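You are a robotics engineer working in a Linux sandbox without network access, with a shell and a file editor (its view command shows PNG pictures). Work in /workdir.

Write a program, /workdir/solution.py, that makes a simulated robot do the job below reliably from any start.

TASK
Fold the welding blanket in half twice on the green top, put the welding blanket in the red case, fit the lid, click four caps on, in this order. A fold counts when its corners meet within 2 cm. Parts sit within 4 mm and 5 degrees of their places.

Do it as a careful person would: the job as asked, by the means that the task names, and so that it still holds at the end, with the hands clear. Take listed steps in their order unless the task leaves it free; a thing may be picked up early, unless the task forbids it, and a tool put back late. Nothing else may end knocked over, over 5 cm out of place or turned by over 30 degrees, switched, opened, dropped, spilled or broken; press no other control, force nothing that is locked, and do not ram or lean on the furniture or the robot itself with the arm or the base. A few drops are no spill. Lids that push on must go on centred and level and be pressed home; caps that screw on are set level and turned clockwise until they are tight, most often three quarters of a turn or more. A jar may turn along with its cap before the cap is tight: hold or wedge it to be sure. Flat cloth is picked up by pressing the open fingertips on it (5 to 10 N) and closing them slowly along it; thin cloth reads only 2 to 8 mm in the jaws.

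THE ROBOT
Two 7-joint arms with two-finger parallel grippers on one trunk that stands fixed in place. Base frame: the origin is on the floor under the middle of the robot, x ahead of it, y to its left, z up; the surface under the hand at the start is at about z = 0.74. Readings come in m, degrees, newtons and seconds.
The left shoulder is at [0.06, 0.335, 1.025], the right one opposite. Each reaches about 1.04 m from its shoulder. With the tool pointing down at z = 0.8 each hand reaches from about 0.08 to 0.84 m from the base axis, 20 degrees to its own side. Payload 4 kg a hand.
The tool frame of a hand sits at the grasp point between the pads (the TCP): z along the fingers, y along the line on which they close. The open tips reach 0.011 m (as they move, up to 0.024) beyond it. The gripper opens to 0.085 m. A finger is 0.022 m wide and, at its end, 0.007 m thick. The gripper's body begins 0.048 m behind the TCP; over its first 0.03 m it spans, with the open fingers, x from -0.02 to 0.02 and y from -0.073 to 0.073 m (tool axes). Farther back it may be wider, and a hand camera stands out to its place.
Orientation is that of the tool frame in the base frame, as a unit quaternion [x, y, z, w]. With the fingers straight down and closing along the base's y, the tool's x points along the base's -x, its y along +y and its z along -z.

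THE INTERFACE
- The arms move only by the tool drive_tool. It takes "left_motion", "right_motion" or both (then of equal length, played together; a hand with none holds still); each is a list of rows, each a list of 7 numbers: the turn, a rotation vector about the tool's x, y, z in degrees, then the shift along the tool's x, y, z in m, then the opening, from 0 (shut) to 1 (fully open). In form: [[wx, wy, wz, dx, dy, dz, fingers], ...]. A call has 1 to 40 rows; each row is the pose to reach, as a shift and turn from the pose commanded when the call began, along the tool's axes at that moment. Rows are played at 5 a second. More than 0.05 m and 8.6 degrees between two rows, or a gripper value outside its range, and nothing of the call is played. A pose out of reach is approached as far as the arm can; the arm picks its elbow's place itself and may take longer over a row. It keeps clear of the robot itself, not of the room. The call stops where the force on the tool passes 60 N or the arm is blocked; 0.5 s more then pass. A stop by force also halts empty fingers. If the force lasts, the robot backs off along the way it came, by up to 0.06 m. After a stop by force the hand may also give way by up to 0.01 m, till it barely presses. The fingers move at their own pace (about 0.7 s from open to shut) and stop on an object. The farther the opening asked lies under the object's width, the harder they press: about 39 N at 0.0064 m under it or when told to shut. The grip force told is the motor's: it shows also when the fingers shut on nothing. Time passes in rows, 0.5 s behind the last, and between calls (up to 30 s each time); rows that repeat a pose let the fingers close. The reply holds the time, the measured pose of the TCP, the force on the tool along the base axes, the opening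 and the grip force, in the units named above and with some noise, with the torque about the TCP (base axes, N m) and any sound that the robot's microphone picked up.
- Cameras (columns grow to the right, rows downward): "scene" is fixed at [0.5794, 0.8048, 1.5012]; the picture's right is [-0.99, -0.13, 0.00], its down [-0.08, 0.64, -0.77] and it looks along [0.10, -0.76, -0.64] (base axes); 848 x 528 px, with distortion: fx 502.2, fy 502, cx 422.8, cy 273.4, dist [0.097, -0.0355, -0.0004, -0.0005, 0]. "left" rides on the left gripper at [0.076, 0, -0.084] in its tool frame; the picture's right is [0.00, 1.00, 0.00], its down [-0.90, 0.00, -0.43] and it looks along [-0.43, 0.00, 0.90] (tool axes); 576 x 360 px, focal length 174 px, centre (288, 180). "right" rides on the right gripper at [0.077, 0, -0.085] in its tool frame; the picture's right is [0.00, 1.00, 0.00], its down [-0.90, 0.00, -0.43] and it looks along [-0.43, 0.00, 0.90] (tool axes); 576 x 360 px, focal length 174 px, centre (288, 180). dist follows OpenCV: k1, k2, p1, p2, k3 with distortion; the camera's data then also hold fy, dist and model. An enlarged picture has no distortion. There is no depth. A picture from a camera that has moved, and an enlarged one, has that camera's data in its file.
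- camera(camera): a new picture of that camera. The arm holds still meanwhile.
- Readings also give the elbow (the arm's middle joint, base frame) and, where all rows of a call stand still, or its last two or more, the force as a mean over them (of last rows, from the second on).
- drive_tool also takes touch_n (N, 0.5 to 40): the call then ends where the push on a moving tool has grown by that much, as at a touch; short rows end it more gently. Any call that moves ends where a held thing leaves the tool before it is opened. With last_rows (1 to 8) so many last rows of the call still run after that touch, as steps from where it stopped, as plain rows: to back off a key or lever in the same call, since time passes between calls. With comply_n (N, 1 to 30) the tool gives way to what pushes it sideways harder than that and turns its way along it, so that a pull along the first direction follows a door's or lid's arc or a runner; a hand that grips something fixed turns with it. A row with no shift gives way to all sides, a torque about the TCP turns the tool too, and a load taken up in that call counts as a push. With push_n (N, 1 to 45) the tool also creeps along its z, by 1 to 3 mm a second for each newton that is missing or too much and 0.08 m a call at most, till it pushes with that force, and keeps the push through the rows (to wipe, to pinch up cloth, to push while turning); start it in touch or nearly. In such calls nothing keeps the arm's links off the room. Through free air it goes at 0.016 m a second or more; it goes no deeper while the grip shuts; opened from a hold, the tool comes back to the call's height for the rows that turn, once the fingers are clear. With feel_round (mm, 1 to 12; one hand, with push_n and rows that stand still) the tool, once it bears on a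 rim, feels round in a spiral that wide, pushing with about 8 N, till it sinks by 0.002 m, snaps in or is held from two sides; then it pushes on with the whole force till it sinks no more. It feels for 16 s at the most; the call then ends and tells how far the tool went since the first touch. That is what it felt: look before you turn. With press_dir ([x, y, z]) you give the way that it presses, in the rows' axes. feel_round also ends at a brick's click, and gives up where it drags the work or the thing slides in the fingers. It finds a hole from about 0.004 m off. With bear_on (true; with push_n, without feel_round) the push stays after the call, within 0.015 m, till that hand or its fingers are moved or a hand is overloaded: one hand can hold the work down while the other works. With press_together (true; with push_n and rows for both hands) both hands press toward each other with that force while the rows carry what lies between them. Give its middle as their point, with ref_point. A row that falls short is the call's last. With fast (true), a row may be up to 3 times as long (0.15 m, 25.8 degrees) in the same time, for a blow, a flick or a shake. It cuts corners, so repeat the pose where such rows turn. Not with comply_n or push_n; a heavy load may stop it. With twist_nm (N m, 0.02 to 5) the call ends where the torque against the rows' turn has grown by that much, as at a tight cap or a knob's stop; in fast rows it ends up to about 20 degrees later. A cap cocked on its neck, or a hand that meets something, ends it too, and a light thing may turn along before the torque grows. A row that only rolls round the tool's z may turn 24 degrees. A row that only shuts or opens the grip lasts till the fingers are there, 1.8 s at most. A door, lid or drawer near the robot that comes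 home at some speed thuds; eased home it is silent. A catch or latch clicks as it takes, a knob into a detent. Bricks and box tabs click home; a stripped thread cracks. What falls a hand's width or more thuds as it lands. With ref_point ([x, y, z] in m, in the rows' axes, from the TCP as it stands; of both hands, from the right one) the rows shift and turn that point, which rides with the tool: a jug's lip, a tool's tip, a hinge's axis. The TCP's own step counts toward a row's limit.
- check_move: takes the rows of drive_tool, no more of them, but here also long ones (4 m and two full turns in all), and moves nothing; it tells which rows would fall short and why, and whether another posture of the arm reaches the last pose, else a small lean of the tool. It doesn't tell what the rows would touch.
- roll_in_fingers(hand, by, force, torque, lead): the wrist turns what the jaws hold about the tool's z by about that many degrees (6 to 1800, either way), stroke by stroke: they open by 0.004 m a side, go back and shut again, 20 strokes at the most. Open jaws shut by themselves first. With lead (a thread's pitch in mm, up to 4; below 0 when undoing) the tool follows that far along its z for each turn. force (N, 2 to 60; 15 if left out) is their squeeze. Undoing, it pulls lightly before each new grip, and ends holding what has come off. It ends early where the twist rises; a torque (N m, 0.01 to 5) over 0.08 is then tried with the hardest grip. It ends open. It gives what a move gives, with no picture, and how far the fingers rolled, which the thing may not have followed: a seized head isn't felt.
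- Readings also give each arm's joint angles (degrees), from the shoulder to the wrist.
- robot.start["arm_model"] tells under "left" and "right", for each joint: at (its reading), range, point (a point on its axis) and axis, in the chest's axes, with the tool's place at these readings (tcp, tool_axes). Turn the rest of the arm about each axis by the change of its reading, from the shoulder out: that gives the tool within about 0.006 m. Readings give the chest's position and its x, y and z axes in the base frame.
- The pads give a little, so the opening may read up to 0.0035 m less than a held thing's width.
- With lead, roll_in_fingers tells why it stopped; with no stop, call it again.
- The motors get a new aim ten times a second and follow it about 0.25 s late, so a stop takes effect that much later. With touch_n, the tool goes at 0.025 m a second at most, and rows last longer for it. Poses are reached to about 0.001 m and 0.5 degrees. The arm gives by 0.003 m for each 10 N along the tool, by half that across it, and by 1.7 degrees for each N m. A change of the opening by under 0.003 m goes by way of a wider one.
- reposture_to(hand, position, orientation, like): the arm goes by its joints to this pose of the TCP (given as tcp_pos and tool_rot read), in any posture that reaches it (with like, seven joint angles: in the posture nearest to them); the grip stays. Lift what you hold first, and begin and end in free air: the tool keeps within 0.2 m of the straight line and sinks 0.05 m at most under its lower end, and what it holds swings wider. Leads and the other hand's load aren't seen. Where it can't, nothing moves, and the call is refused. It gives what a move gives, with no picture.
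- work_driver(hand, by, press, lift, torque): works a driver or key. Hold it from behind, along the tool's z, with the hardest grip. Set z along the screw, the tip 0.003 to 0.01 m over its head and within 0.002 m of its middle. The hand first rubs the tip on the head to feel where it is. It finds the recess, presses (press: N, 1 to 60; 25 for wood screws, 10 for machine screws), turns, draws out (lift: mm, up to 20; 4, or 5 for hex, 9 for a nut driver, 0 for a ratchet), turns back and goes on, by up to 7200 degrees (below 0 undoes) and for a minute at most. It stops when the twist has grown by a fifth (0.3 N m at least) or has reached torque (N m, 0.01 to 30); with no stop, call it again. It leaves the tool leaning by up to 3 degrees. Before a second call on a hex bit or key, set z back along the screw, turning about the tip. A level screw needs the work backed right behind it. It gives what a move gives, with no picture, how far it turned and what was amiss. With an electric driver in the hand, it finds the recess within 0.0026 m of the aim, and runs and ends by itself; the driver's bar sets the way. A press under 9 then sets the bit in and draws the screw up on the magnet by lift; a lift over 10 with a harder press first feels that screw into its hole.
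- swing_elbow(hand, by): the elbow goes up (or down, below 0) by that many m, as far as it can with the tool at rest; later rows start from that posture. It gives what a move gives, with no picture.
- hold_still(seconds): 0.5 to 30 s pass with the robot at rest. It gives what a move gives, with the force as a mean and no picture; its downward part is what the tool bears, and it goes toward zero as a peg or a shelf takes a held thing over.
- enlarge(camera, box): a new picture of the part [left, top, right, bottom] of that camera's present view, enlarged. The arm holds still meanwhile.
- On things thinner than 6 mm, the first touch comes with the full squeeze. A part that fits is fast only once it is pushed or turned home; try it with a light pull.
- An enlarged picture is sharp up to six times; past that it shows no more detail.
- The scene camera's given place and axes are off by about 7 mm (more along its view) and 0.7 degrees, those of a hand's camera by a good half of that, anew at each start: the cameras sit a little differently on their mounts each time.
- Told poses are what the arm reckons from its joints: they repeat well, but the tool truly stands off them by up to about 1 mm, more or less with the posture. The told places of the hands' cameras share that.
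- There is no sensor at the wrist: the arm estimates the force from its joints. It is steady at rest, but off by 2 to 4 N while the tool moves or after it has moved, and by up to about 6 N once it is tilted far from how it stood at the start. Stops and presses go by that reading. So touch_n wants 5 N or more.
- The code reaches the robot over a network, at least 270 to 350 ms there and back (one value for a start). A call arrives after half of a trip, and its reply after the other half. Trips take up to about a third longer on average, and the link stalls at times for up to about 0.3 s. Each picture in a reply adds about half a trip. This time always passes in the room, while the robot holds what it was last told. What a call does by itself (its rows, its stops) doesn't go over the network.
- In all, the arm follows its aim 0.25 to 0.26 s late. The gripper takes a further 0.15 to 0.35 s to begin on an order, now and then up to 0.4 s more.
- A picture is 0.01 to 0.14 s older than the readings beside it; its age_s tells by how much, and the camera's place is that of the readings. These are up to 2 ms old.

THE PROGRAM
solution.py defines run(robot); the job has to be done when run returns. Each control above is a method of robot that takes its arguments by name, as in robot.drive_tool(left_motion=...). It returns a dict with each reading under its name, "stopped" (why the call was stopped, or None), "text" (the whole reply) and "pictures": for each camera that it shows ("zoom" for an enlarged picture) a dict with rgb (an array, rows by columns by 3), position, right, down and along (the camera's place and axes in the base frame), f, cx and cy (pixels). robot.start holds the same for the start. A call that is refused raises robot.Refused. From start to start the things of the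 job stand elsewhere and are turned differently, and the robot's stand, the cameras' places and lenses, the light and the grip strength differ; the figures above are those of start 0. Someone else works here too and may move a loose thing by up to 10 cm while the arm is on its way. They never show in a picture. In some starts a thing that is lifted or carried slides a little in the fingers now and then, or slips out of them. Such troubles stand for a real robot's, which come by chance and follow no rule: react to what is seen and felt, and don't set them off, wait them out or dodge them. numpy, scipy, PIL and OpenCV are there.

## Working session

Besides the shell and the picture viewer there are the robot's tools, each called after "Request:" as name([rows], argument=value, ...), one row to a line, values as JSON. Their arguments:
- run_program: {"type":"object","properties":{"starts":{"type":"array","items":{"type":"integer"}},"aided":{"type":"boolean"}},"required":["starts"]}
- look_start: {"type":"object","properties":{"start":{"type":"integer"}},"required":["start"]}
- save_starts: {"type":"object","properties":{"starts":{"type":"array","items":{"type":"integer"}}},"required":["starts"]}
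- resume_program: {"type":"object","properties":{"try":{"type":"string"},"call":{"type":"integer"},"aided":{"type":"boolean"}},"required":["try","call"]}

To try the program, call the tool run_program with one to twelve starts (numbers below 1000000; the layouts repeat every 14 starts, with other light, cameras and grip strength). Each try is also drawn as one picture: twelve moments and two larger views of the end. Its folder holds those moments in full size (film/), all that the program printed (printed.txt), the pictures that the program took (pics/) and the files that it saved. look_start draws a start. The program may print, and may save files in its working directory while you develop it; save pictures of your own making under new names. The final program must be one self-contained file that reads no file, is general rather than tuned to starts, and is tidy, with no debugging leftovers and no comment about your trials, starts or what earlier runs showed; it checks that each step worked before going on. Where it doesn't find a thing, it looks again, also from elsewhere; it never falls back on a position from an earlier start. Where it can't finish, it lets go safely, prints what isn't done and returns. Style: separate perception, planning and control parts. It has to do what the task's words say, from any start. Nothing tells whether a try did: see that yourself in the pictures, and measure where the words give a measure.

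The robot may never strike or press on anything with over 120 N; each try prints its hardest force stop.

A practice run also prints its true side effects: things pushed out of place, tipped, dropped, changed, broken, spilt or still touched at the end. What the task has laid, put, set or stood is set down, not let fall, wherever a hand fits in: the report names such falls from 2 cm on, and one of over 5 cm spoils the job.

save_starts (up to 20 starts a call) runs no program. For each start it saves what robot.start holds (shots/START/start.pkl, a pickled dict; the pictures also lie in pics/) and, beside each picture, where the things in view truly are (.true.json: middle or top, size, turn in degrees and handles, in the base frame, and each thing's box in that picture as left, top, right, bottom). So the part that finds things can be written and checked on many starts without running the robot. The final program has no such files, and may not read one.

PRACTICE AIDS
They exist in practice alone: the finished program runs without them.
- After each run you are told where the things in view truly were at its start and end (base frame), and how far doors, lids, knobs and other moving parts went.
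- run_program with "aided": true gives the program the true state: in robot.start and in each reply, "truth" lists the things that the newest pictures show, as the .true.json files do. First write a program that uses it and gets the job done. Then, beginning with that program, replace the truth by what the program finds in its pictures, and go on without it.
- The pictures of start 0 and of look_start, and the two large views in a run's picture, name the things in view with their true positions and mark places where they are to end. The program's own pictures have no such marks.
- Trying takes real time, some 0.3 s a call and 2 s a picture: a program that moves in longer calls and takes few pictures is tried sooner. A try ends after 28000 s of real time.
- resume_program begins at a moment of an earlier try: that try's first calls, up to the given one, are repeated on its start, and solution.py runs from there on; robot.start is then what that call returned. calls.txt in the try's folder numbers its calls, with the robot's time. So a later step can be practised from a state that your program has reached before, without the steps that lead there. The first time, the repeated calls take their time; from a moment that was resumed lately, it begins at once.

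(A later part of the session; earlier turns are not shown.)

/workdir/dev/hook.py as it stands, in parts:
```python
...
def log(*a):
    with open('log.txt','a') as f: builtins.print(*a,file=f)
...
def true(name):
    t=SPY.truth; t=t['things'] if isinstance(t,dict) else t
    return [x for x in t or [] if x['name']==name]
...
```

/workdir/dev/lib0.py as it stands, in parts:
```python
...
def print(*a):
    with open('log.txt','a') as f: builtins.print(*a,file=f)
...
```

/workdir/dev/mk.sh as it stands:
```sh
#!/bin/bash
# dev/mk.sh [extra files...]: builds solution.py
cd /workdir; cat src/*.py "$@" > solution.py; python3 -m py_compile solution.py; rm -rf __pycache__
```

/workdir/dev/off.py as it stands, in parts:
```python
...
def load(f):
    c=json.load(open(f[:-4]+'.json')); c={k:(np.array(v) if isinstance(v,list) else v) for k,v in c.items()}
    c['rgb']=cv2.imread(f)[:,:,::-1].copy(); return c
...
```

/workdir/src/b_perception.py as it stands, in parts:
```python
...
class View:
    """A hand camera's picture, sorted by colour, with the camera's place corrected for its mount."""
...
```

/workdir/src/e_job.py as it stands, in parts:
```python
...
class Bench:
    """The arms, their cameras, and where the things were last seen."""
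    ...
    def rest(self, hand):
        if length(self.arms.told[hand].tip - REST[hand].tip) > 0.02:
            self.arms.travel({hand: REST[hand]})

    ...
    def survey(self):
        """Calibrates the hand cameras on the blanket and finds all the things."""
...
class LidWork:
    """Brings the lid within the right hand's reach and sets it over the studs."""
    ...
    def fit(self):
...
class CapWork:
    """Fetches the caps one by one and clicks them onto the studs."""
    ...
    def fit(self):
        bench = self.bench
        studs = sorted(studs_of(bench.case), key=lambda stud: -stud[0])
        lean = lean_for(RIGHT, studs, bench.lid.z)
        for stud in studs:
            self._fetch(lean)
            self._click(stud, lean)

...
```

```bash
cd /workdir && cat dev/lib0.py; cat dev/e14.py; cat dev/e16.py
```

```text
import numpy as np, cv2, time, pickle
from scipy.spatial.transform import Rotation as Rot, Slerp
np.set_printoptions(precision=4, suppress=True, linewidth=160)
HANDS=('left','right'); sg={'left':1,'right':-1}
import builtins
def print(*a):
    with open('log.txt','a') as f: builtins.print(*a,file=f)
def ori(heading=0., lean=0., roll=0.):
    """camera on the side 'heading', fingers leaning that way"""
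    base=np.array([[1,0,0],[0,-1,0],[0,0,-1.]])
    return Rot.from_euler('z',heading,degrees=True)*Rot.from_euler('y',-lean,degrees=True)*Rot.from_matrix(base)*Rot.from_euler('z',roll,degrees=True)
class Bot:
    def __init__(s,robot):
        s.r=robot; s.last=robot.start; s.open={h:min(1,robot.start[h+'_gripper_width']/0.085) for h in HANDS}
        for h in HANDS:
            if robot.start[h+'_grasp_force']>5: s.open[h]=0
        s.t0=time.time(); s.verbose=False; s.cmd={}; s.sync()
    def sync(s,*hs):
        for h in hs or HANDS: s.cmd[h]=(s.pos(h),s.rot(h))
    def pos(s,h): return np.array(s.last[h+'_tcp_pos'])
    def rot(s,h): return Rot.from_quat(s.last[h+'_tool_rot'])
    def tip(s,h,d=0.024): return s.pos(h)+s.rot(h).apply([0,0,d])
    def show(s,tag):
        L=s.last
        print(f"[{tag}] t={L['time']} real={time.time()-s.t0:.0f} stop={str(L['stopped'])[:70]} {[l for l in L['text'].splitlines() if not l.startswith(('left_','right_','chest','time','left joints','right joints','stopped'))]}")
        print('   ',*[f"{h[0]} tip {s.tip(h)} F{L[h+'_ft_force']} w {L[h+'_gripper_width']} {L[h+'_grasp_force']} j4 {L[h+'_joint angles'][3]} |" for h in HANDS])
        if s.verbose: print(L['text'], list(L.keys()), list(L.get('pictures',{}).keys()))
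    def rows(s,paths,**kw):
        """paths: hand -> list of (p,R,open)"""
        n=len(next(iter(paths.values())))
        ref=s.cmd
        for i in range(0,n,40):
            args={}
            for h,pl in paths.items():
                p0,R0=ref[h]
                args[h+'_motion']=[[*map(float,(R0.inv()*R).as_rotvec(degrees=True)),*map(float,R0.inv().apply(p-p0)),float(o)] for p,R,o in pl[i:i+40]]
                ref[h]=pl[i:i+40][-1][:2]; s.open[h]=pl[i:i+40][-1][2]
            s.last=s.r.drive_tool(**args,**kw)
            short='out of reach' in s.last['text']
            if s.last['stopped'] or short or 'push_n' in kw: s.sync(*paths)
            if s.last['stopped'] or short: break
        return s.last
    def go(s,step=0.04,turn=8.,tag='go',**kw):
        """left=[(p,R,open),...] waypoints"""
        way={h:kw.pop(h) for h in HANDS if h in kw}
        way={h:(w if isinstance(w,list) else [w]) for h,w in way.items()}
        cur={h:(*s.cmd[h],s.open[h]) for h in way}
        paths={h:[] for h in way}
        for k in range(len(next(iter(way.values())))):
            tg={}
            for h in way:
                w=list(way[h][k])+[None]*3
                tg[h]=(cur[h][0] if w[0] is None else np.array(w[0],float),cur[h][1] if w[1] is None else w[1],cur[h][2] if w[2] is None else w[2])
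            n=max(1,*[int(np.ceil(max(np.linalg.norm(tg[h][0]-cur[h][0])/step,np.degrees((cur[h][1].inv()*tg[h][1]).magnitude())/turn))) for h in way])
            for h in way:
                rv=(cur[h][1].inv()*tg[h][1]).as_rotvec()
                for i in range(1,n+1):
                    f=i/n
                    paths[h].append((cur[h][0]+f*(tg[h][0]-cur[h][0]),cur[h][1]*Rot.from_rotvec(f*rv),cur[h][2]+f*(tg[h][2]-cur[h][2])))
            cur=tg
        s.rows(paths,**kw); s.show(tag); return s.last
    def grip(s,n=1,tag='grip',hold=0,**kw):
        tg={h:kw.pop(h) for h in HANDS if h in kw}
        args={h+'_motion':[[0,0,0,0,0,0,float(s.open[h]+(o-s.open[h])*min(n,i+1)/n)] for i in range(n+hold)] for h,o in tg.items()}
        s.last=s.r.drive_tool(**args,**kw); s.open.update(tg)
        if 'push_n' in kw: s.sync(*tg)
        s.show(tag); return s.last
    def cam(s,c='scene'):
        r=s.r.camera(camera=c); s.truth=r.get('truth'); return r['pictures'][c]
    def zoom(s,c,box):
        r=s.r.enlarge(camera=c,box=[int(b) for b in box]); return r['pictures']['zoom']
    def zoom_at(s,p,half=70):
        u=project(s.scene,p)[0]
        u=np.clip(u,[half*1.6,half],[848-half*1.6,528-half])
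        return s.zoom('scene',[u[0]-half*1.6,u[1]-half,u[0]+half*1.6,u[1]+half])
def things(tr):
    return tr['things'] if isinstance(tr,dict) and 'things' in tr else tr
def find(tr,name): return [t for t in things(tr) if t['name']==name]
def project(c,P):
    P=np.atleast_2d(P)-c['position']
    z=P@c['along']; x=P@c['right']/z; y=P@c['down']/z
    if c.get('dist') is not None:
        k1,k2,p1,p2,k3=c['dist']; r=x*x+y*y; g=1+k1*r+k2*r*r+k3*r**3
        x,y=x*g+2*p1*x*y+p2*(r+2*x*x),y*g+p1*(r+2*y*y)+2*p2*x*y
    return np.stack([c['f']*x+c['cx'],c.get('fy',c['f'])*y+c['cy']],-1)

def tcp(tip,R,d=0.023): return np.array(tip,float)-R.apply([0,0,d])
def turn(axis,deg): return Rot.from_rotvec(np.array(axis,float)/np.linalg.norm(axis)*deg,degrees=True)
UP=np.array([0,0,1.])
def cloth(b,tag):
    b.cam(); t=find(b.truth,'welding blanket')
    if not t: print(tag,'not seen'); return
    t=t[0]; C=np.array(t['own_corners'])
    print('CLOTH',tag,t['centre'],t['own_corners'],'top',t['top_z'],'open',t['lies_open'],'d01,12,23,30,02,13',[int(1000*np.linalg.norm(C[i]-C[j])) for i,j in((0,1),(1,2),(2,3),(3,0),(0,2),(1,3))])
    return t

def flip(b,y=0):
    way={}
    for h in HANDS:
        d=np.sign(b.last[h+'_joint angles'][6])*sg[h]
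        way[h]=[([.53,y+sg[h]*.27,1.02],ori(180+90*d),1),([.6,y+sg[h]*.27,1.],ori(0,20),1)]
    b.go(**way)
def squeeze(b,hs,**kw):
    for k in range(3):
        weak=[h for h in hs if b.last[h+'_grasp_force']<18]
        if not weak: return
        b.grip(n=1,hold=1,tag='resq',**{h:0.012 for h in weak})
        b.grip(n=1,hold=1,tag='resq0',**{h:0 for h in weak})
def heel(p,R):
    """TCP so that the lowest fingertip edge is at p"""
    x=R.apply([1,0,0]); s=-np.sign(x[2])
    return np.array(p,float)-R.apply([0.010*s,0,0.023])
def pinch(b,g,R,op,F=7,n=6):
    b.go(**{h:[(heel(g[h]+[0,0,.08],R[h]),R[h],op),(heel(g[h]+[0,0,.012],R[h]),R[h],op)] for h in g})
    for h in g:
        b.go(**{h:(heel(g[h]+[0,0,-.015],R[h]),R[h])},step=0.002,touch_n=6,tag='touch')
    hs=list(g)
    pd=sum(R[h].inv().apply(-UP) for h in g); pd=list(pd/np.linalg.norm(pd))
    b.grip(n=2,**{h:op for h in g},push_n=F,press_dir=pd)
    b.grip(n=n,hold=1,**{h:0 for h in g},push_n=F,press_dir=pd,tag='PINCH')
def fold1(b,T,op=.42,n=6,lean=20):
    C=np.array(T['own_corners']); c=np.array(T['centre'])
    v=C[0]+C[3]-C[1]-C[2]; v[2]=0; v/=np.linalg.norm(v); yaw=np.degrees(np.arctan2(-v[0],v[1]))
    half=.183; c[0]-=.002
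    R={h:ori(yaw-90*sg[h],lean) for h in HANDS}
    g={h:c+sg[h]*half*v for h in HANDS}
    pinch(b,g,R,op,n=n)
    def pose(h,x,z,a,yw=0):
        Rk=turn([0,-1,0],a)*ori(-90*sg[h],lean)
        return (heel([x,c[1]+sg[h]*half,0.741+z],Rk),Rk)
    b.go(**{h:[(heel(g[h]+[0,0,.05],R[h]),R[h]),pose(h,c[0]-.01,.14,7),pose(h,c[0]-.03,.23,12),pose(h,.52,.23,5)] for h in HANDS},step=0.02)
    b.sync(); cloth(b,'hang')
    b.go(**{h:[pose(h,.525,.20,0),pose(h,.56,.16,0),pose(h,.62,.105,-5),pose(h,.68,.05,-8),pose(h,.725,.01,-7)] for h in HANDS},step=0.02)
    b.grip(n=1,hold=1,left=0.3,right=0.3)
    b.go(**{h:[pose(h,.755,.012,-2),pose(h,.765,.03,2),pose(h,.74,.1,8),([.6,c[1]+sg[h]*.25,1.],ori(0,20),1)] for h in HANDS},step=0.025)
    T=cloth(b,'fold1'); b.zoom_at(T['centre'],90); b.cam('left')
    return T
SIDE={h:ori(-58*sg[h],70,90*sg[h]) for h in HANDS}
def slide(b,c0,yaw0,c1,yaw1,loc,hands,first=False):
    """hands: h -> (heading, lean)"""
    def pose(h,f,z=0):
        ps=(yaw1-yaw0)*f; c=c0+(c1-c0)*f
        if abs(yaw1-yaw0)>45: c=c+np.array([.035*np.sin(np.pi*f),0,0])
        R=ori(*hands[h],(yaw1-yaw0)/2-ps)
        return tcp(c+turn(UP,yaw0+ps).apply(loc[h])+[0,0,z],R),R
    if first:
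        for h in hands: repose(b,h,[.56,c0[1]+sg[h]*.2,.92],pose(h,0)[1])
    b.go(**{h:[(*pose(h,0,.08),0),(*pose(h,0,.022),0)] for h in hands}); ok(b)
    z={}
    for h in hands:
        b.go(**{h:pose(h,0,-.015)},step=0.002,touch_n=6,tag='touch'); z[h]=b.pos(h)[2]-pose(h,0)[0][2]
    b.go(**{h:[pose(h,f,z[h]-.0015) for f in np.linspace(0,1,10)] for h in hands},step=.012,turn=3.4,tag='slide'); ok(b)
    b.go(**{h:[(b.cmd[h][0]+[0,0,.05],),([.55,c1[1]+sg[h]*.2,.93],)] for h in hands},step=.03); ok(b)
    return cloth(b,'slid')
def lift_lay(b,ys,xt,tag):
    for h in HANDS: repose(b,h,[.5,ys[h]+sg[h]*.03,.93],SIDE[h],-1)
    g={h:np.array([.501,ys[h]-sg[h]*.026,.737]) for h in HANDS}
    edge_grip(b,g,SIDE,{h:np.array([-.01,sg[h]*.06,0]) for h in HANDS},.7)
    for h in HANDS: g[h][1]+=sg[h]*.002
    def pose(h,x,z,a):
        Rk=Y(a)*SIDE[h]
        return (tcp([x,g[h][1],.741+z],Rk),Rk)
    b.go(**{h:[pose(h,.503,.05,15),pose(h,.50,.2,40),pose(h,.485,.40,50),pose(h,.47,.405,50),pose(h,.47,.405,50),pose(h,.47,.29,45)] for h in HANDS},step=.025); ok(b)
    b.go(**{h:[pose(h,.53,.28,45),pose(h,.63,.23,42),pose(h,xt,.19,33)] for h in HANDS},step=.018); ok(b)
    b.go(**{h:[pose(h,.72,.185,40),pose(h,.675,.15,42)] for h in HANDS},step=.02); ok(b)
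    T=cloth(b,tag+'half'); b.cam('left'); b.cam('right')
    C=np.array(T['own_corners']); lowc=C[np.argsort(C[:,2])[:2]].mean(0); hi=C[np.argsort(C[:,2])[2:]].mean(0)
    x1=lowc[0]+.012
    for h in HANDS: g[h][1]+=lowc[1]-hi[1]
    b.go(**{h:[pose(h,x1+.08,.095,35),pose(h,x1+.04,.05,22),pose(h,x1+.015,.02,10),pose(h,x1,.011,5)] for h in HANDS},step=.02); ok(b)
    cloth(b,tag+'laid')
    b.grip(n=1,hold=1,left=0.12,right=0.12)
    b.go(**{h:[(b.cmd[h][0]+[0,sg[h]*.04,.008],),(b.cmd[h][0]+[0,sg[h]*.06,.14],SIDE[h])] for h in HANDS},step=.015); ok(b)
    T=cloth(b,tag+'DONE')
    return T
def job(b,robot):
    T=find(robot.start['truth'],'welding blanket')[0]
    yt=find(robot.start['truth'],'green top')[0]['top'][1]
    c,yaw=frame(T); yc=yt-.02
    T=slide(b,c,yaw,np.array([.687,yc,.741]),0,{h:[-.08,sg[h]*.13,0] for h in HANDS},{h:(0,10) for h in HANDS},True)
    C=np.array(T['own_corners']); ys={'left':C[0,1],'right':C[1,1]}
    T=lift_lay(b,ys,.763,'F1')
    c,yaw=frame(T); c=c+turn(UP,yaw).apply([.097,0,0]); c[2]=.741
    T=slide(b,c,yaw,np.array([.689,yc,.741]),90,{h:[0,sg[h]*.12,0] for h in HANDS},{'left':(-55,30),'right':(30,30)},True)
    C=np.array(T['own_corners']); O=np.array(T['corners']); print('outline',O.tolist())
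    ys={'left':O[O[:,0]<.68][:,1].max(),'right':C[[0,3],1].mean()}
    T=lift_lay(b,ys,.758,'F2')
    transfer(b,T,np.array(find(robot.start['truth'],'blanket case')[0]['top']))
def transfer(b,T,cs):
    c=np.array(T['centre']); c[2]=.744; h='right'
    repose(b,'left',[.35,.7,.85],ori(0,10))
    repose(b,h,[.56,c[1]-.1,.92],ori(0,10,-35))
    k=turn(UP,-70).apply(np.array(T['own_corners']).mean(0)-c)
    c1=np.array([.484-k[0],cs[1]+.295,.744])
    T=slide(b,c,0,c1,-70,{h:[-.0,0,0]},{h:(0,3)})
    b.zoom_at(T['centre'],60)
    C=np.array(T['own_corners']); y0=C[:,1].mean()
    g=np.array([.507,y0-.012,.737]); G=ori(-25,72,-90); back=np.array([-.04,.02,0]); L=.25
    repose(b,h,g+[0,0,.17],G,1)
    edge_grip(b,{h:g},{h:G},{h:back},.85)
    carry(b,cs)
def carry(b,cs):
    h='right'; G=ori(-45,72,-90); L=.255; g=b.tip(h,.023)
    cloth(b,'gripped')
    d=turn(UP,-45).apply([1,0,0]); ax=np.cross(UP,d)
    def pose(p,z,a,w=0):
        R=turn(UP,w)*turn(ax,a+7)*G; return tcp([p[0],p[1],.741+z],R),R
    b.go(right=[pose(g,.03,0,20),pose(g+d*.04,.12,15,20),pose(g+d*.08,L+.02,22,10),pose(g+d*.08+[0,-.05,0],L+.08,22)],step=.02,turn=5); ok(b)
    s=.10
    b.go(right=[pose(cs+d*(L-s-.01),L+.08,18)],step=.025); ok(b)
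    cloth(b,'hang')
    b.go(right=[pose(cs+d*(L-s),L+.02,24),pose(cs+d*(L-s-.03),L-.02,30),pose(cs+d*(.11-s),.125,45)],step=.015); ok(b)
    b.zoom_at(cs,45)
    b.go(right=[pose(cs+d*(.04-s),.06,55),pose(cs+d*(.012-s),.025,60)],step=.015); ok(b)
    cloth(b,'laid')
    b.grip(n=1,hold=1,right=.2)
    b.go(right=[pose(cs+d*(-.005-s),.035,60),pose(cs+d*(-.02-s),.07,60),pose(cs+d*(-s),.15,60)],step=.01); ok(b)
    repose(b,h,cs+[-.04,0,.16],ori(0,20)); b.grip(right=1)
    cloth(b,'DONE'); b.cam('right'); b.zoom_at(cs,45)
SIDE={h:ori(-58*sg[h],70,90*sg[h]) for h in HANDS}
def slide(b,c0,yaw0,c1,yaw1,loc,hands,first=False):
    """hands: h -> (heading, lean)"""
    def pose(h,f,z=0):
        ps=(yaw1-yaw0)*f; c=c0+(c1-c0)*f
        if abs(yaw1-yaw0)>45: c=c+np.array([.035*np.sin(np.pi*f),0,0])
        R=ori(*hands[h],(yaw1-yaw0)/2-ps)
        return tcp(c+turn(UP,yaw0+ps).apply(loc[h])+[0,0,z],R),R
    if first:
        for h in hands: repose(b,h,[.56,c0[1]+sg[h]*.2,.92],pose(h,0)[1])
    b.go(**{h:[(*pose(h,0,.08),0),(*pose(h,0,.022),0)] for h in hands}); ok(b)
    z={}
    for h in hands:
        b.go(**{h:pose(h,0,-.015)},step=0.002,touch_n=6,tag='touch'); z[h]=b.pos(h)[2]-pose(h,0)[0][2]
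    b.go(**{h:[pose(h,f,z[h]-.0015) for f in np.linspace(0,1,10)] for h in hands},step=.012,turn=3.4,tag='slide'); ok(b)
    b.go(**{h:[(b.cmd[h][0]+[0,0,.05],),([.55,c1[1]+sg[h]*.2,.93],)] for h in hands},step=.03); ok(b)
    return cloth(b,'slid')

def lift_lay(b,ys,xt,tag):
    for h in HANDS: repose(b,h,[.5,ys[h]+sg[h]*.03,.93],SIDE[h],-1)
    g={h:np.array([.4995,ys[h]-sg[h]*.026,.737]) for h in HANDS}
    edge_grip(b,g,SIDE,{h:np.array([-.01,sg[h]*.06,0]) for h in HANDS},.7)
    for h in HANDS: g[h][1]+=sg[h]*.002
    def pose(h,x,z,a):
        Rk=Y(a)*SIDE[h]
        return (tcp([x,g[h][1],.741+z],Rk),Rk)
    b.go(**{h:[pose(h,.503,.05,15),pose(h,.50,.2,40),pose(h,.485,.40,50),pose(h,.47,.405,50),pose(h,.47,.405,50),pose(h,.47,.29,45)] for h in HANDS},step=.025); ok(b)
    b.go(**{h:[pose(h,.53,.28,45),pose(h,.63,.23,42),pose(h,xt-.02,.19,33)] for h in HANDS},step=.018); ok(b)
    T=cloth(b,tag+'drag'); b.cam('left'); b.cam('right')
    C=np.array(T['own_corners']); lowc=C[np.argsort(C[:,2])[:2]]
    xt=xt-.02+max(0,.524-lowc[:,0].mean()+np.maximum(0,.74-lowc[:,2]).mean()*.3)
    b.go(**{h:[pose(h,xt,.19,33),pose(h,.72,.185,40),pose(h,.675,.15,42),pose(h,.615,.095,35)] for h in HANDS},step=.02); ok(b)
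    T=cloth(b,tag+'half'); b.cam('left'); b.cam('right')
    C=np.array(T['own_corners']); lowc=C[np.argsort(C[:,2])[:2]]; hi=C[np.argsort(C[:,2])[2:]]
    x1={h:lowc[np.argmax(sg[h]*lowc[:,1]),0]+.012 if tag=='F1' else lowc[:,0].mean()+.012 for h in HANDS}
    for h in HANDS: g[h][1]+=lowc[:,1].mean()-hi[:,1].mean()
    b.go(**{h:[pose(h,x1[h]+.04,.055,25),pose(h,x1[h]+.014,.03,14),pose(h,x1[h],.011,5)] for h in HANDS},step=.02); ok(b)
    cloth(b,tag+'laid')
    b.go(**{h:[(b.cmd[h][0]+[0,0,.006],None,.2)]*3 for h in HANDS})
    b.go(**{h:[(b.cmd[h][0]+[-.025,sg[h]*.035,.0],),(b.cmd[h][0]+[-.03,sg[h]*.06,.14],SIDE[h])] for h in HANDS},step=.015); ok(b)
    T=cloth(b,tag+'DONE')
    return T
def job(b,robot):
    T=find(robot.start['truth'],'welding blanket')[0]
    yt=find(robot.start['truth'],'green top')[0]['top'][1]
    c,yaw=frame(T); yc=yt-.02
    T=slide(b,c,yaw,np.array([.685,yc,.741]),0,{h:[-.08,sg[h]*.13,0] for h in HANDS},{h:(0,10) for h in HANDS},True)
    C=np.array(T['own_corners']); ys={'left':C[0,1],'right':C[1,1]}
    T=lift_lay(b,ys,.758,'F1')
    c,yaw=frame(T); c=c+turn(UP,yaw).apply([.097,0,0]); c[2]=.741
    T=slide(b,c,yaw,np.array([.689,yc,.741]),90,{h:[0,sg[h]*.12,0] for h in HANDS},{'left':(-55,30),'right':(30,30)},True)
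    C=np.array(T['own_corners']); O=np.array(T['corners']); print('outline',O.tolist())
    ys={'left':O[O[:,0]<.68][:,1].max(),'right':C[[0,3],1].mean()}
    T=lift_lay(b,ys,.748,'F2')
    cs=np.array([.715,yt-.385,.744])
    take(b,T,cs); carry(b,cs)
GG={'left':ori(-53,70,90),'right':ori(38,70,-90)}
def take(b,T,cs):
    c=np.array(T['centre']); c[2]=.744; h='right'
    b.go(left=(b.cmd['left'][0]+[0,.12,.05],))
    repose(b,h,[.56,c[1]-.1,.92],ori(0,10))
    k=np.array(T['own_corners']).mean(0)-c
    c1=np.array([.488-k[0],c[1],.744])
    T=slide(b,c,0,c1,0,{h:[-.02,0,0]},{h:(0,3)})
    C=np.array(T['own_corners']); O=np.array(T['corners'])
    ys={'left':O[O[:,0]<.6][:,1].max(),'right':C[:,1].mean()}
    g={'left':np.array([.4995,ys['left']-.024,.737]),'right':np.array([.502,ys['right']+.022,.737])}
    repose(b,h,g[h]+[0,-.05,.17],GG[h],-1)
    edge_grip(b,g,GG,{'left':np.array([-.01,.06,0]),'right':np.array([-.015,-.055,0])},.7)
    cloth(b,'gripped')
def carry(b,cs):
    g={h:b.tip(h,.023) for h in HANDS}; dy=cs[1]+.088-g['left'][1]
    def pose(h,x,z,al,ar,f=1):
        a=al if h=='left' else ar
        while True:
            R=Y(a)*GG[h]; q=tcp([x+(.008*f if h=='right' else 0),g[h][1]+dy*f,.741+z],R)
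            if np.linalg.norm(q-R.apply([0,0,.3095])-[.06,sg[h]*.335,1.025])<.728 or a<-20: return q,R
            a-=1
    def go(P,**kw): b.go(**{h:[pose(h,*p) for p in P] for h in HANDS},**kw); ok(b); print('J',b.last['left_joint angles'],b.last['right_joint angles'])
    go([(.503,.03,8,8,0),(.53,.12,25,25,0),(.60,.22,25,25,0),(.63,.28,25,25,0),(.68,.28,25,25),(.78,.27,20,20)],step=.02,turn=5)
    cloth(b,'hang'); b.cam('right')
    go([(.785,.19,20,22),(.755,.15,25,30),(.70,.10,35,42),(.66,.062,42,52)],step=.012,turn=5)
    cloth(b,'laid'); b.cam('right'); b.cam('left')
    b.grip(n=1,hold=1,left=.2,right=.2)
    b.go(**{h:[(b.cmd[h][0]+b.cmd[h][1].apply([0,0,-.05]),),(b.cmd[h][0]+b.cmd[h][1].apply([0,0,-.05])+[-.04,0,.06],)] for h in HANDS},step=.01); ok(b)
    b.go(left=([.5,.25,.95],GG['left']))
    repose(b,'right',cs+[-.04,0,.16],ori(0,20)); b.grip(right=1)
    cloth(b,'DONE'); b.cam('right'); b.zoom_at(cs,45)
```

```bash
cd /workdir && cat > dev/e18.py <<'EOF'
def run(robot):
    b=Bench(robot); b.survey(); log(b.mounts,b.edge,b.case,b.lid,b.caps); _pickle.dump(b.mounts,open('mounts.pkl','wb'))
    init=View.__init__
    def i2(s,*a):
        init(s,*a); s.green=s.green|s.orange
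    View.__init__=i2
    LidWork(b).fit(); log(b.lid,true('case lid'))
    View.__init__=init
    CapWork(b).fit()
    for h in HANDS: b.rest(h)
EOF
dev/mk.sh dev/e18.py dev/hook.py; python3 - <<'EOF'
import json,glob
for s in range(14):
    t=json.load(open(glob.glob(f'/workdir/shots/{s}/pics/*scene*.true.json')[0]))
    t=t['things'] if isinstance(t,dict) else t
    out=[]
    for x in t:
        if x['name'] in('case lid','black cap'):
            p=x.get('centre') or x.get('top'); out.append(f"{x['name'][-3:]}({p[0]:.2f},{p[1]:.2f})"+(f"{x.get('turn',x.get('turn_deg'))}" if 'lid' in x['name'] else ''))
    print(s,*out)
print([ (x['name'],list(x.keys())) for x in t])
EOF
```

```text
0 lid(0.76,0.32)None cap(0.55,0.20) cap(0.55,0.33) cap(0.55,0.25) cap(0.57,0.40)
1 lid(0.76,0.52)None cap(0.54,0.43) cap(0.58,0.42) cap(0.58,0.56) cap(0.55,0.37)
2 lid(0.76,0.35)None cap(0.56,0.34) cap(0.55,0.26) cap(0.53,0.18) cap(0.56,0.46)
3 lid(0.76,0.38)None cap(0.57,0.23) cap(0.54,0.28) cap(0.53,0.50) cap(0.57,0.40)
4 lid(0.77,0.43)None cap(0.57,0.29) cap(0.68,0.23) cap(0.58,0.38) cap(0.74,0.25)
5 lid(0.76,0.38)None cap(0.55,0.28) cap(0.58,0.43) cap(0.58,0.33) cap(0.59,0.49)
6 lid(0.77,0.38)None cap(0.56,0.42) cap(0.55,0.23) cap(0.58,0.36) cap(0.54,0.32)
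7 lid(0.78,0.44)None cap(0.57,0.32) cap(0.57,0.36) cap(0.61,0.23) cap(0.56,0.45)
8 lid(0.77,0.31)None cap(0.56,0.14) cap(0.55,0.21) cap(0.58,0.34) cap(0.54,0.42)
9 lid(0.78,0.45)None cap(0.70,0.64) cap(0.59,0.35) cap(0.53,0.15) cap(0.57,0.48)
10 lid(0.78,0.32)None cap(0.54,0.36) cap(0.55,0.17) cap(0.56,0.43) cap(0.64,0.14)
11 lid(0.74,0.46)None cap(0.77,0.25) cap(0.57,0.28) cap(0.57,0.34) cap(0.57,0.42)
12 lid(0.77,0.30)None cap(0.55,0.13) cap(0.67,0.12) cap(0.57,0.28) cap(0.58,0.43)
13 lid(0.72,0.35)None cap(0.62,0.12) cap(0.54,0.31) cap(0.53,0.44) cap(0.70,0.14)
[('welding blanket', ['name', 'centre', 'corners', 'top_z', 'own_corners', 'lies_open', 'box']), ('green top', ['name', 'top', 'size', 'yaw']), ('blanket case', ['name', 'top', 'size', 'yaw']), ('case lid', ['name', 'centre', 'size', 'yaw', 'tilt', 'foot_top_z', 'handles', 'box']), ('black cap', ['name', 'centre', 'size', 'yaw', 'tilt', 'foot_top_z', 'box']), ('black cap', ['name', 'centre', 'size', 'yaw', 'tilt', 'foot_top_z', 'box']), ('black cap', ['name', 'centre', 'size', 'yaw', 'tilt', 'foot_top_z', 'box']), ('black cap', ['name', 'centre', 'size', 'yaw', 'tilt', 'foot_top_z', 'box'])]
```

Request:
run_program(starts=[12,1,9], aided=true)

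```text
start 12: the program crashed; ended at 87 s after 48 calls; force stops 0; side effects: none; picture: runs/028_start12/film.png
truly, at the start (base frame, m): welding blanket middle [0.767, -0.128, 0.741], its own corners [[0.558, 0.073, 0.741], [0.571, -0.329, 0.741], [0.969, -0.322, 0.741], [0.956, 0.079, 0.741]], 100% lying open; green top top [0.87, -0.1, 0.74], turned -90.0 degrees; blanket case top [0.715, -0.485, 0.744], turned -90.0 degrees; case lid middle [0.774, 0.3, 0.758], turned -90.0 degrees; black cap middle [0.547, 0.131, 0.748], turned -64.0 degrees; black cap middle [0.671, 0.117, 0.748], turned 170.0 degrees; black cap middle [0.567, 0.279, 0.748], turned -137.0 degrees; black cap middle [0.585, 0.427, 0.748], turned 105.0 degrees
truly, at the end (base frame, m): welding blanket middle [0.768, -0.128, 0.741], its own corners [[0.558, 0.073, 0.741], [0.571, -0.328, 0.741], [0.969, -0.322, 0.741], [0.956, 0.079, 0.741]], 100% lying open; green top top [0.87, -0.1, 0.74], turned -90.0 degrees; blanket case top [0.715, -0.485, 0.744], turned -90.0 degrees; case lid middle [0.667, -0.061, 0.759], turned -90.0 degrees; black cap middle [0.547, 0.131, 0.748], turned -64.0 degrees; black cap middle [0.671, 0.117, 0.748], turned 170.0 degrees; black cap middle [0.567, 0.279, 0.748], turned -137.0 degrees; black cap middle [0.585, 0.427, 0.748], turned 105.0 degrees; red case middle [0.715, -0.485, 0.773], turned -90.0 degrees
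Traceback (most recent call last):
  File "solution.py", line 972, in run
    SPY=_Spy(robot); _run(SPY)
                     ~~~~^^^^^
  File "solution.py", line 932, in run
    LidWork(b).fit(); log(b.lid,true('case lid'))
    ~~~~~~~~~~~~~~^^
  File "solution.py", line 782, in fit
    self._carry(RIGHT, self._seat(), True)
    ~~~~~~~~~~~^^^^^^^^^^^^^^^^^^^^^^^^^^^
  File "solution.py", line 796, in _carry
    arms.travel({hand: raised(put, 0.035)}, height=max(put.tip[2], arms.told[hand].tip[2]) + 0.035, step=0.025)
    ~~~~~~~~~~~^^^^^^^^^^^^^^^^^^^^^^^^^^^^^^^^^^^^^^^^^^^^^^^^^^^^^^^^^^^^^^^^^^^^^^^^^^^^^^^^^^^^^^^^^^^^^^^^
  File "solution.py", line 666, in travel
    self.move({hand: path + path[-1:] * (count - len(path)) for hand, path in paths.items()}, **options)
    ~~~~~~~~~^^^^^^^^^^^^^^^^^^^^^^^^^^^^^^^^^^^^^^^^^^^^^^^^^^^^^^^^^^^^^^^^^^^^^^^^^^^^^^^^^^^^^^^^^^^
  File "solution.py", line 604, in move
    self._play({hand: poses[first:first + 40] for hand, poses in rows.items()}, options)
    ~~~~~~~~~~^^^^^^^^^^^^^^^^^^^^^^^^^^^^^^^^^^^^^^^^^^^^^^^^^^^^^^^^^^^^^^^^^^^^^^^^^^
  File "solution.py", line 619, in _play
    raise Slipped("the load slipped from the fingers")
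<run_path>.Slipped: the load slipped from the fingers

start 1: the program crashed; ended at 94 s after 49 calls; force stops 0; side effects: none; picture: runs/028_start1/film.png
truly, at the start (base frame, m): welding blanket middle [0.775, 0.091, 0.741], its own corners [[0.578, 0.303, 0.741], [0.569, -0.099, 0.741], [0.966, -0.114, 0.741], [0.975, 0.287, 0.741]], 100% lying open; green top top [0.87, 0.1, 0.74], turned -90.0 degrees; blanket case top [0.715, -0.285, 0.744], turned -90.0 degrees; case lid middle [0.76, 0.515, 0.758], turned 0.0 degrees; black cap middle [0.538, 0.43, 0.748], turned -79.0 degrees; black cap middle [0.583, 0.421, 0.748], turned 61.0 degrees; black cap middle [0.583, 0.555, 0.748], turned -127.0 degrees; black cap middle [0.547, 0.373, 0.748], turned 109.0 degrees
truly, at the end (base frame, m): welding blanket middle [0.776, 0.09, 0.741], its own corners [[0.577, 0.301, 0.741], [0.569, -0.101, 0.741], [0.966, -0.114, 0.741], [0.974, 0.287, 0.741]], 100% lying open; green top top [0.87, 0.1, 0.74], turned -90.0 degrees; blanket case top [0.715, -0.285, 0.744], turned -90.0 degrees; case lid middle [0.663, 0.018, 0.759], turned -91.0 degrees; black cap middle [0.538, 0.43, 0.748], turned -79.0 degrees; black cap middle [0.583, 0.421, 0.748], turned 61.0 degrees; black cap middle [0.583, 0.555, 0.748], turned -127.0 degrees; black cap middle [0.547, 0.373, 0.748], turned 109.0 degrees; red case middle [0.715, -0.285, 0.773], turned -90.0 degrees
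Traceback (most recent call last):
  File "solution.py", line 972, in run
    SPY=_Spy(robot); _run(SPY)
                     ~~~~^^^^^
  File "solution.py", line 932, in run
    LidWork(b).fit(); log(b.lid,true('case lid'))
    ~~~~~~~~~~~~~~^^
  File "solution.py", line 782, in fit
    self._carry(RIGHT, self._seat(), True)
    ~~~~~~~~~~~^^^^^^^^^^^^^^^^^^^^^^^^^^^
  File "solution.py", line 796, in _carry
    arms.travel({hand: raised(put, 0.035)}, height=max(put.tip[2], arms.told[hand].tip[2]) + 0.035, step=0.025)
    ~~~~~~~~~~~^^^^^^^^^^^^^^^^^^^^^^^^^^^^^^^^^^^^^^^^^^^^^^^^^^^^^^^^^^^^^^^^^^^^^^^^^^^^^^^^^^^^^^^^^^^^^^^^
  File "solution.py", line 666, in travel
    self.move({hand: path + path[-1:] * (count - len(path)) for hand, path in paths.items()}, **options)
    ~~~~~~~~~^^^^^^^^^^^^^^^^^^^^^^^^^^^^^^^^^^^^^^^^^^^^^^^^^^^^^^^^^^^^^^^^^^^^^^^^^^^^^^^^^^^^^^^^^^^
  File "solution.py", line 604, in move
    self._play({hand: poses[first:first + 40] for hand, poses in rows.items()}, options)
    ~~~~~~~~~~^^^^^^^^^^^^^^^^^^^^^^^^^^^^^^^^^^^^^^^^^^^^^^^^^^^^^^^^^^^^^^^^^^^^^^^^^^
  File "solution.py", line 619, in _play
    raise Slipped("the load slipped from the fingers")
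<run_path>.Slipped: the load slipped from the fingers

start 9: the program crashed; ended at 3 s after 1 calls; force stops 0; side effects: none; picture: runs/028_start9/film.png
truly, at the start (base frame, m): welding blanket middle [0.76, 0.05, 0.741], its own corners [[0.55, 0.25, 0.741], [0.563, -0.151, 0.741], [0.961, -0.144, 0.741], [0.948, 0.257, 0.741]], 100% lying open; green top top [0.87, 0.05, 0.74], turned -90.0 degrees; blanket case top [0.715, -0.335, 0.744], turned -90.0 degrees; case lid middle [0.777, 0.445, 0.758], turned -91.0 degrees; black cap middle [0.696, 0.638, 0.748], turned -48.0 degrees; black cap middle [0.588, 0.351, 0.748], turned 152.0 degrees; black cap middle [0.525, 0.15, 0.748], turned 139.0 degrees; black cap middle [0.567, 0.479, 0.748], turned 111.0 degrees; red case middle [0.715, -0.335, 0.773], turned -90.0 degrees
truly, at the end (base frame, m): welding blanket middle [0.76, 0.05, 0.741], its own corners [[0.55, 0.25, 0.741], [0.563, -0.151, 0.741], [0.961, -0.144, 0.741], [0.948, 0.257, 0.741]], 100% lying open; green top top [0.87, 0.05, 0.74], turned -90.0 degrees; blanket case top [0.715, -0.335, 0.744], turned -90.0 degrees; case lid middle [0.777, 0.445, 0.758], turned -91.0 degrees; black cap middle [0.696, 0.638, 0.748], turned -48.0 degrees; black cap middle [0.588, 0.351, 0.748], turned 152.0 degrees; black cap middle [0.525, 0.15, 0.748], turned 139.0 degrees; black cap middle [0.567, 0.479, 0.748], turned 111.0 degrees; red case middle [0.715, -0.335, 0.773], turned -90.0 degrees
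Traceback (most recent call last):
  File "solution.py", line 972, in run
    SPY=_Spy(robot); _run(SPY)
                     ~~~~^^^^^
  File "solution.py", line 927, in run
    b=Bench(robot); b.survey(); log(b.mounts,b.edge,b.case,b.lid,b.caps); _pickle.dump(b.mounts,open('mounts.pkl','wb'))
                    ~~~~~~~~^^
  File "solution.py", line 711, in survey
    self.blanket = need(self._spot_blanket(), "the blanket was not found")
                        ~~~~~~~~~~~~~~~~~~^^
  File "solution.py", line 727, in _spot_blanket
    self.arms.travel({hand: plan_survey(hand, vec(0.75, SIDE[hand] * (y - 0.1)))[0] for hand in HANDS})
    ~~~~~~~~~~~~~~~~^^^^^^^^^^^^^^^^^^^^^^^^^^^^^^^^^^^^^^^^^^^^^^^^^^^^^^^^^^^^^^^^^^^^^^^^^^^^^^^^^^^
  File "solution.py", line 666, in travel
    self.move({hand: path + path[-1:] * (count - len(path)) for hand, path in paths.items()}, **options)
    ~~~~~~~~~^^^^^^^^^^^^^^^^^^^^^^^^^^^^^^^^^^^^^^^^^^^^^^^^^^^^^^^^^^^^^^^^^^^^^^^^^^^^^^^^^^^^^^^^^^^
  File "solution.py", line 604, in move
    self._play({hand: poses[first:first + 40] for hand, poses in rows.items()}, options)
    ~~~~~~~~~~^^^^^^^^^^^^^^^^^^^^^^^^^^^^^^^^^^^^^^^^^^^^^^^^^^^^^^^^^^^^^^^^^^^^^^^^^^
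  File "solution.py", line 623, in _play
    raise Trouble("a pose was out of reach")
<run_path>.Trouble: a pose was out of reach
```

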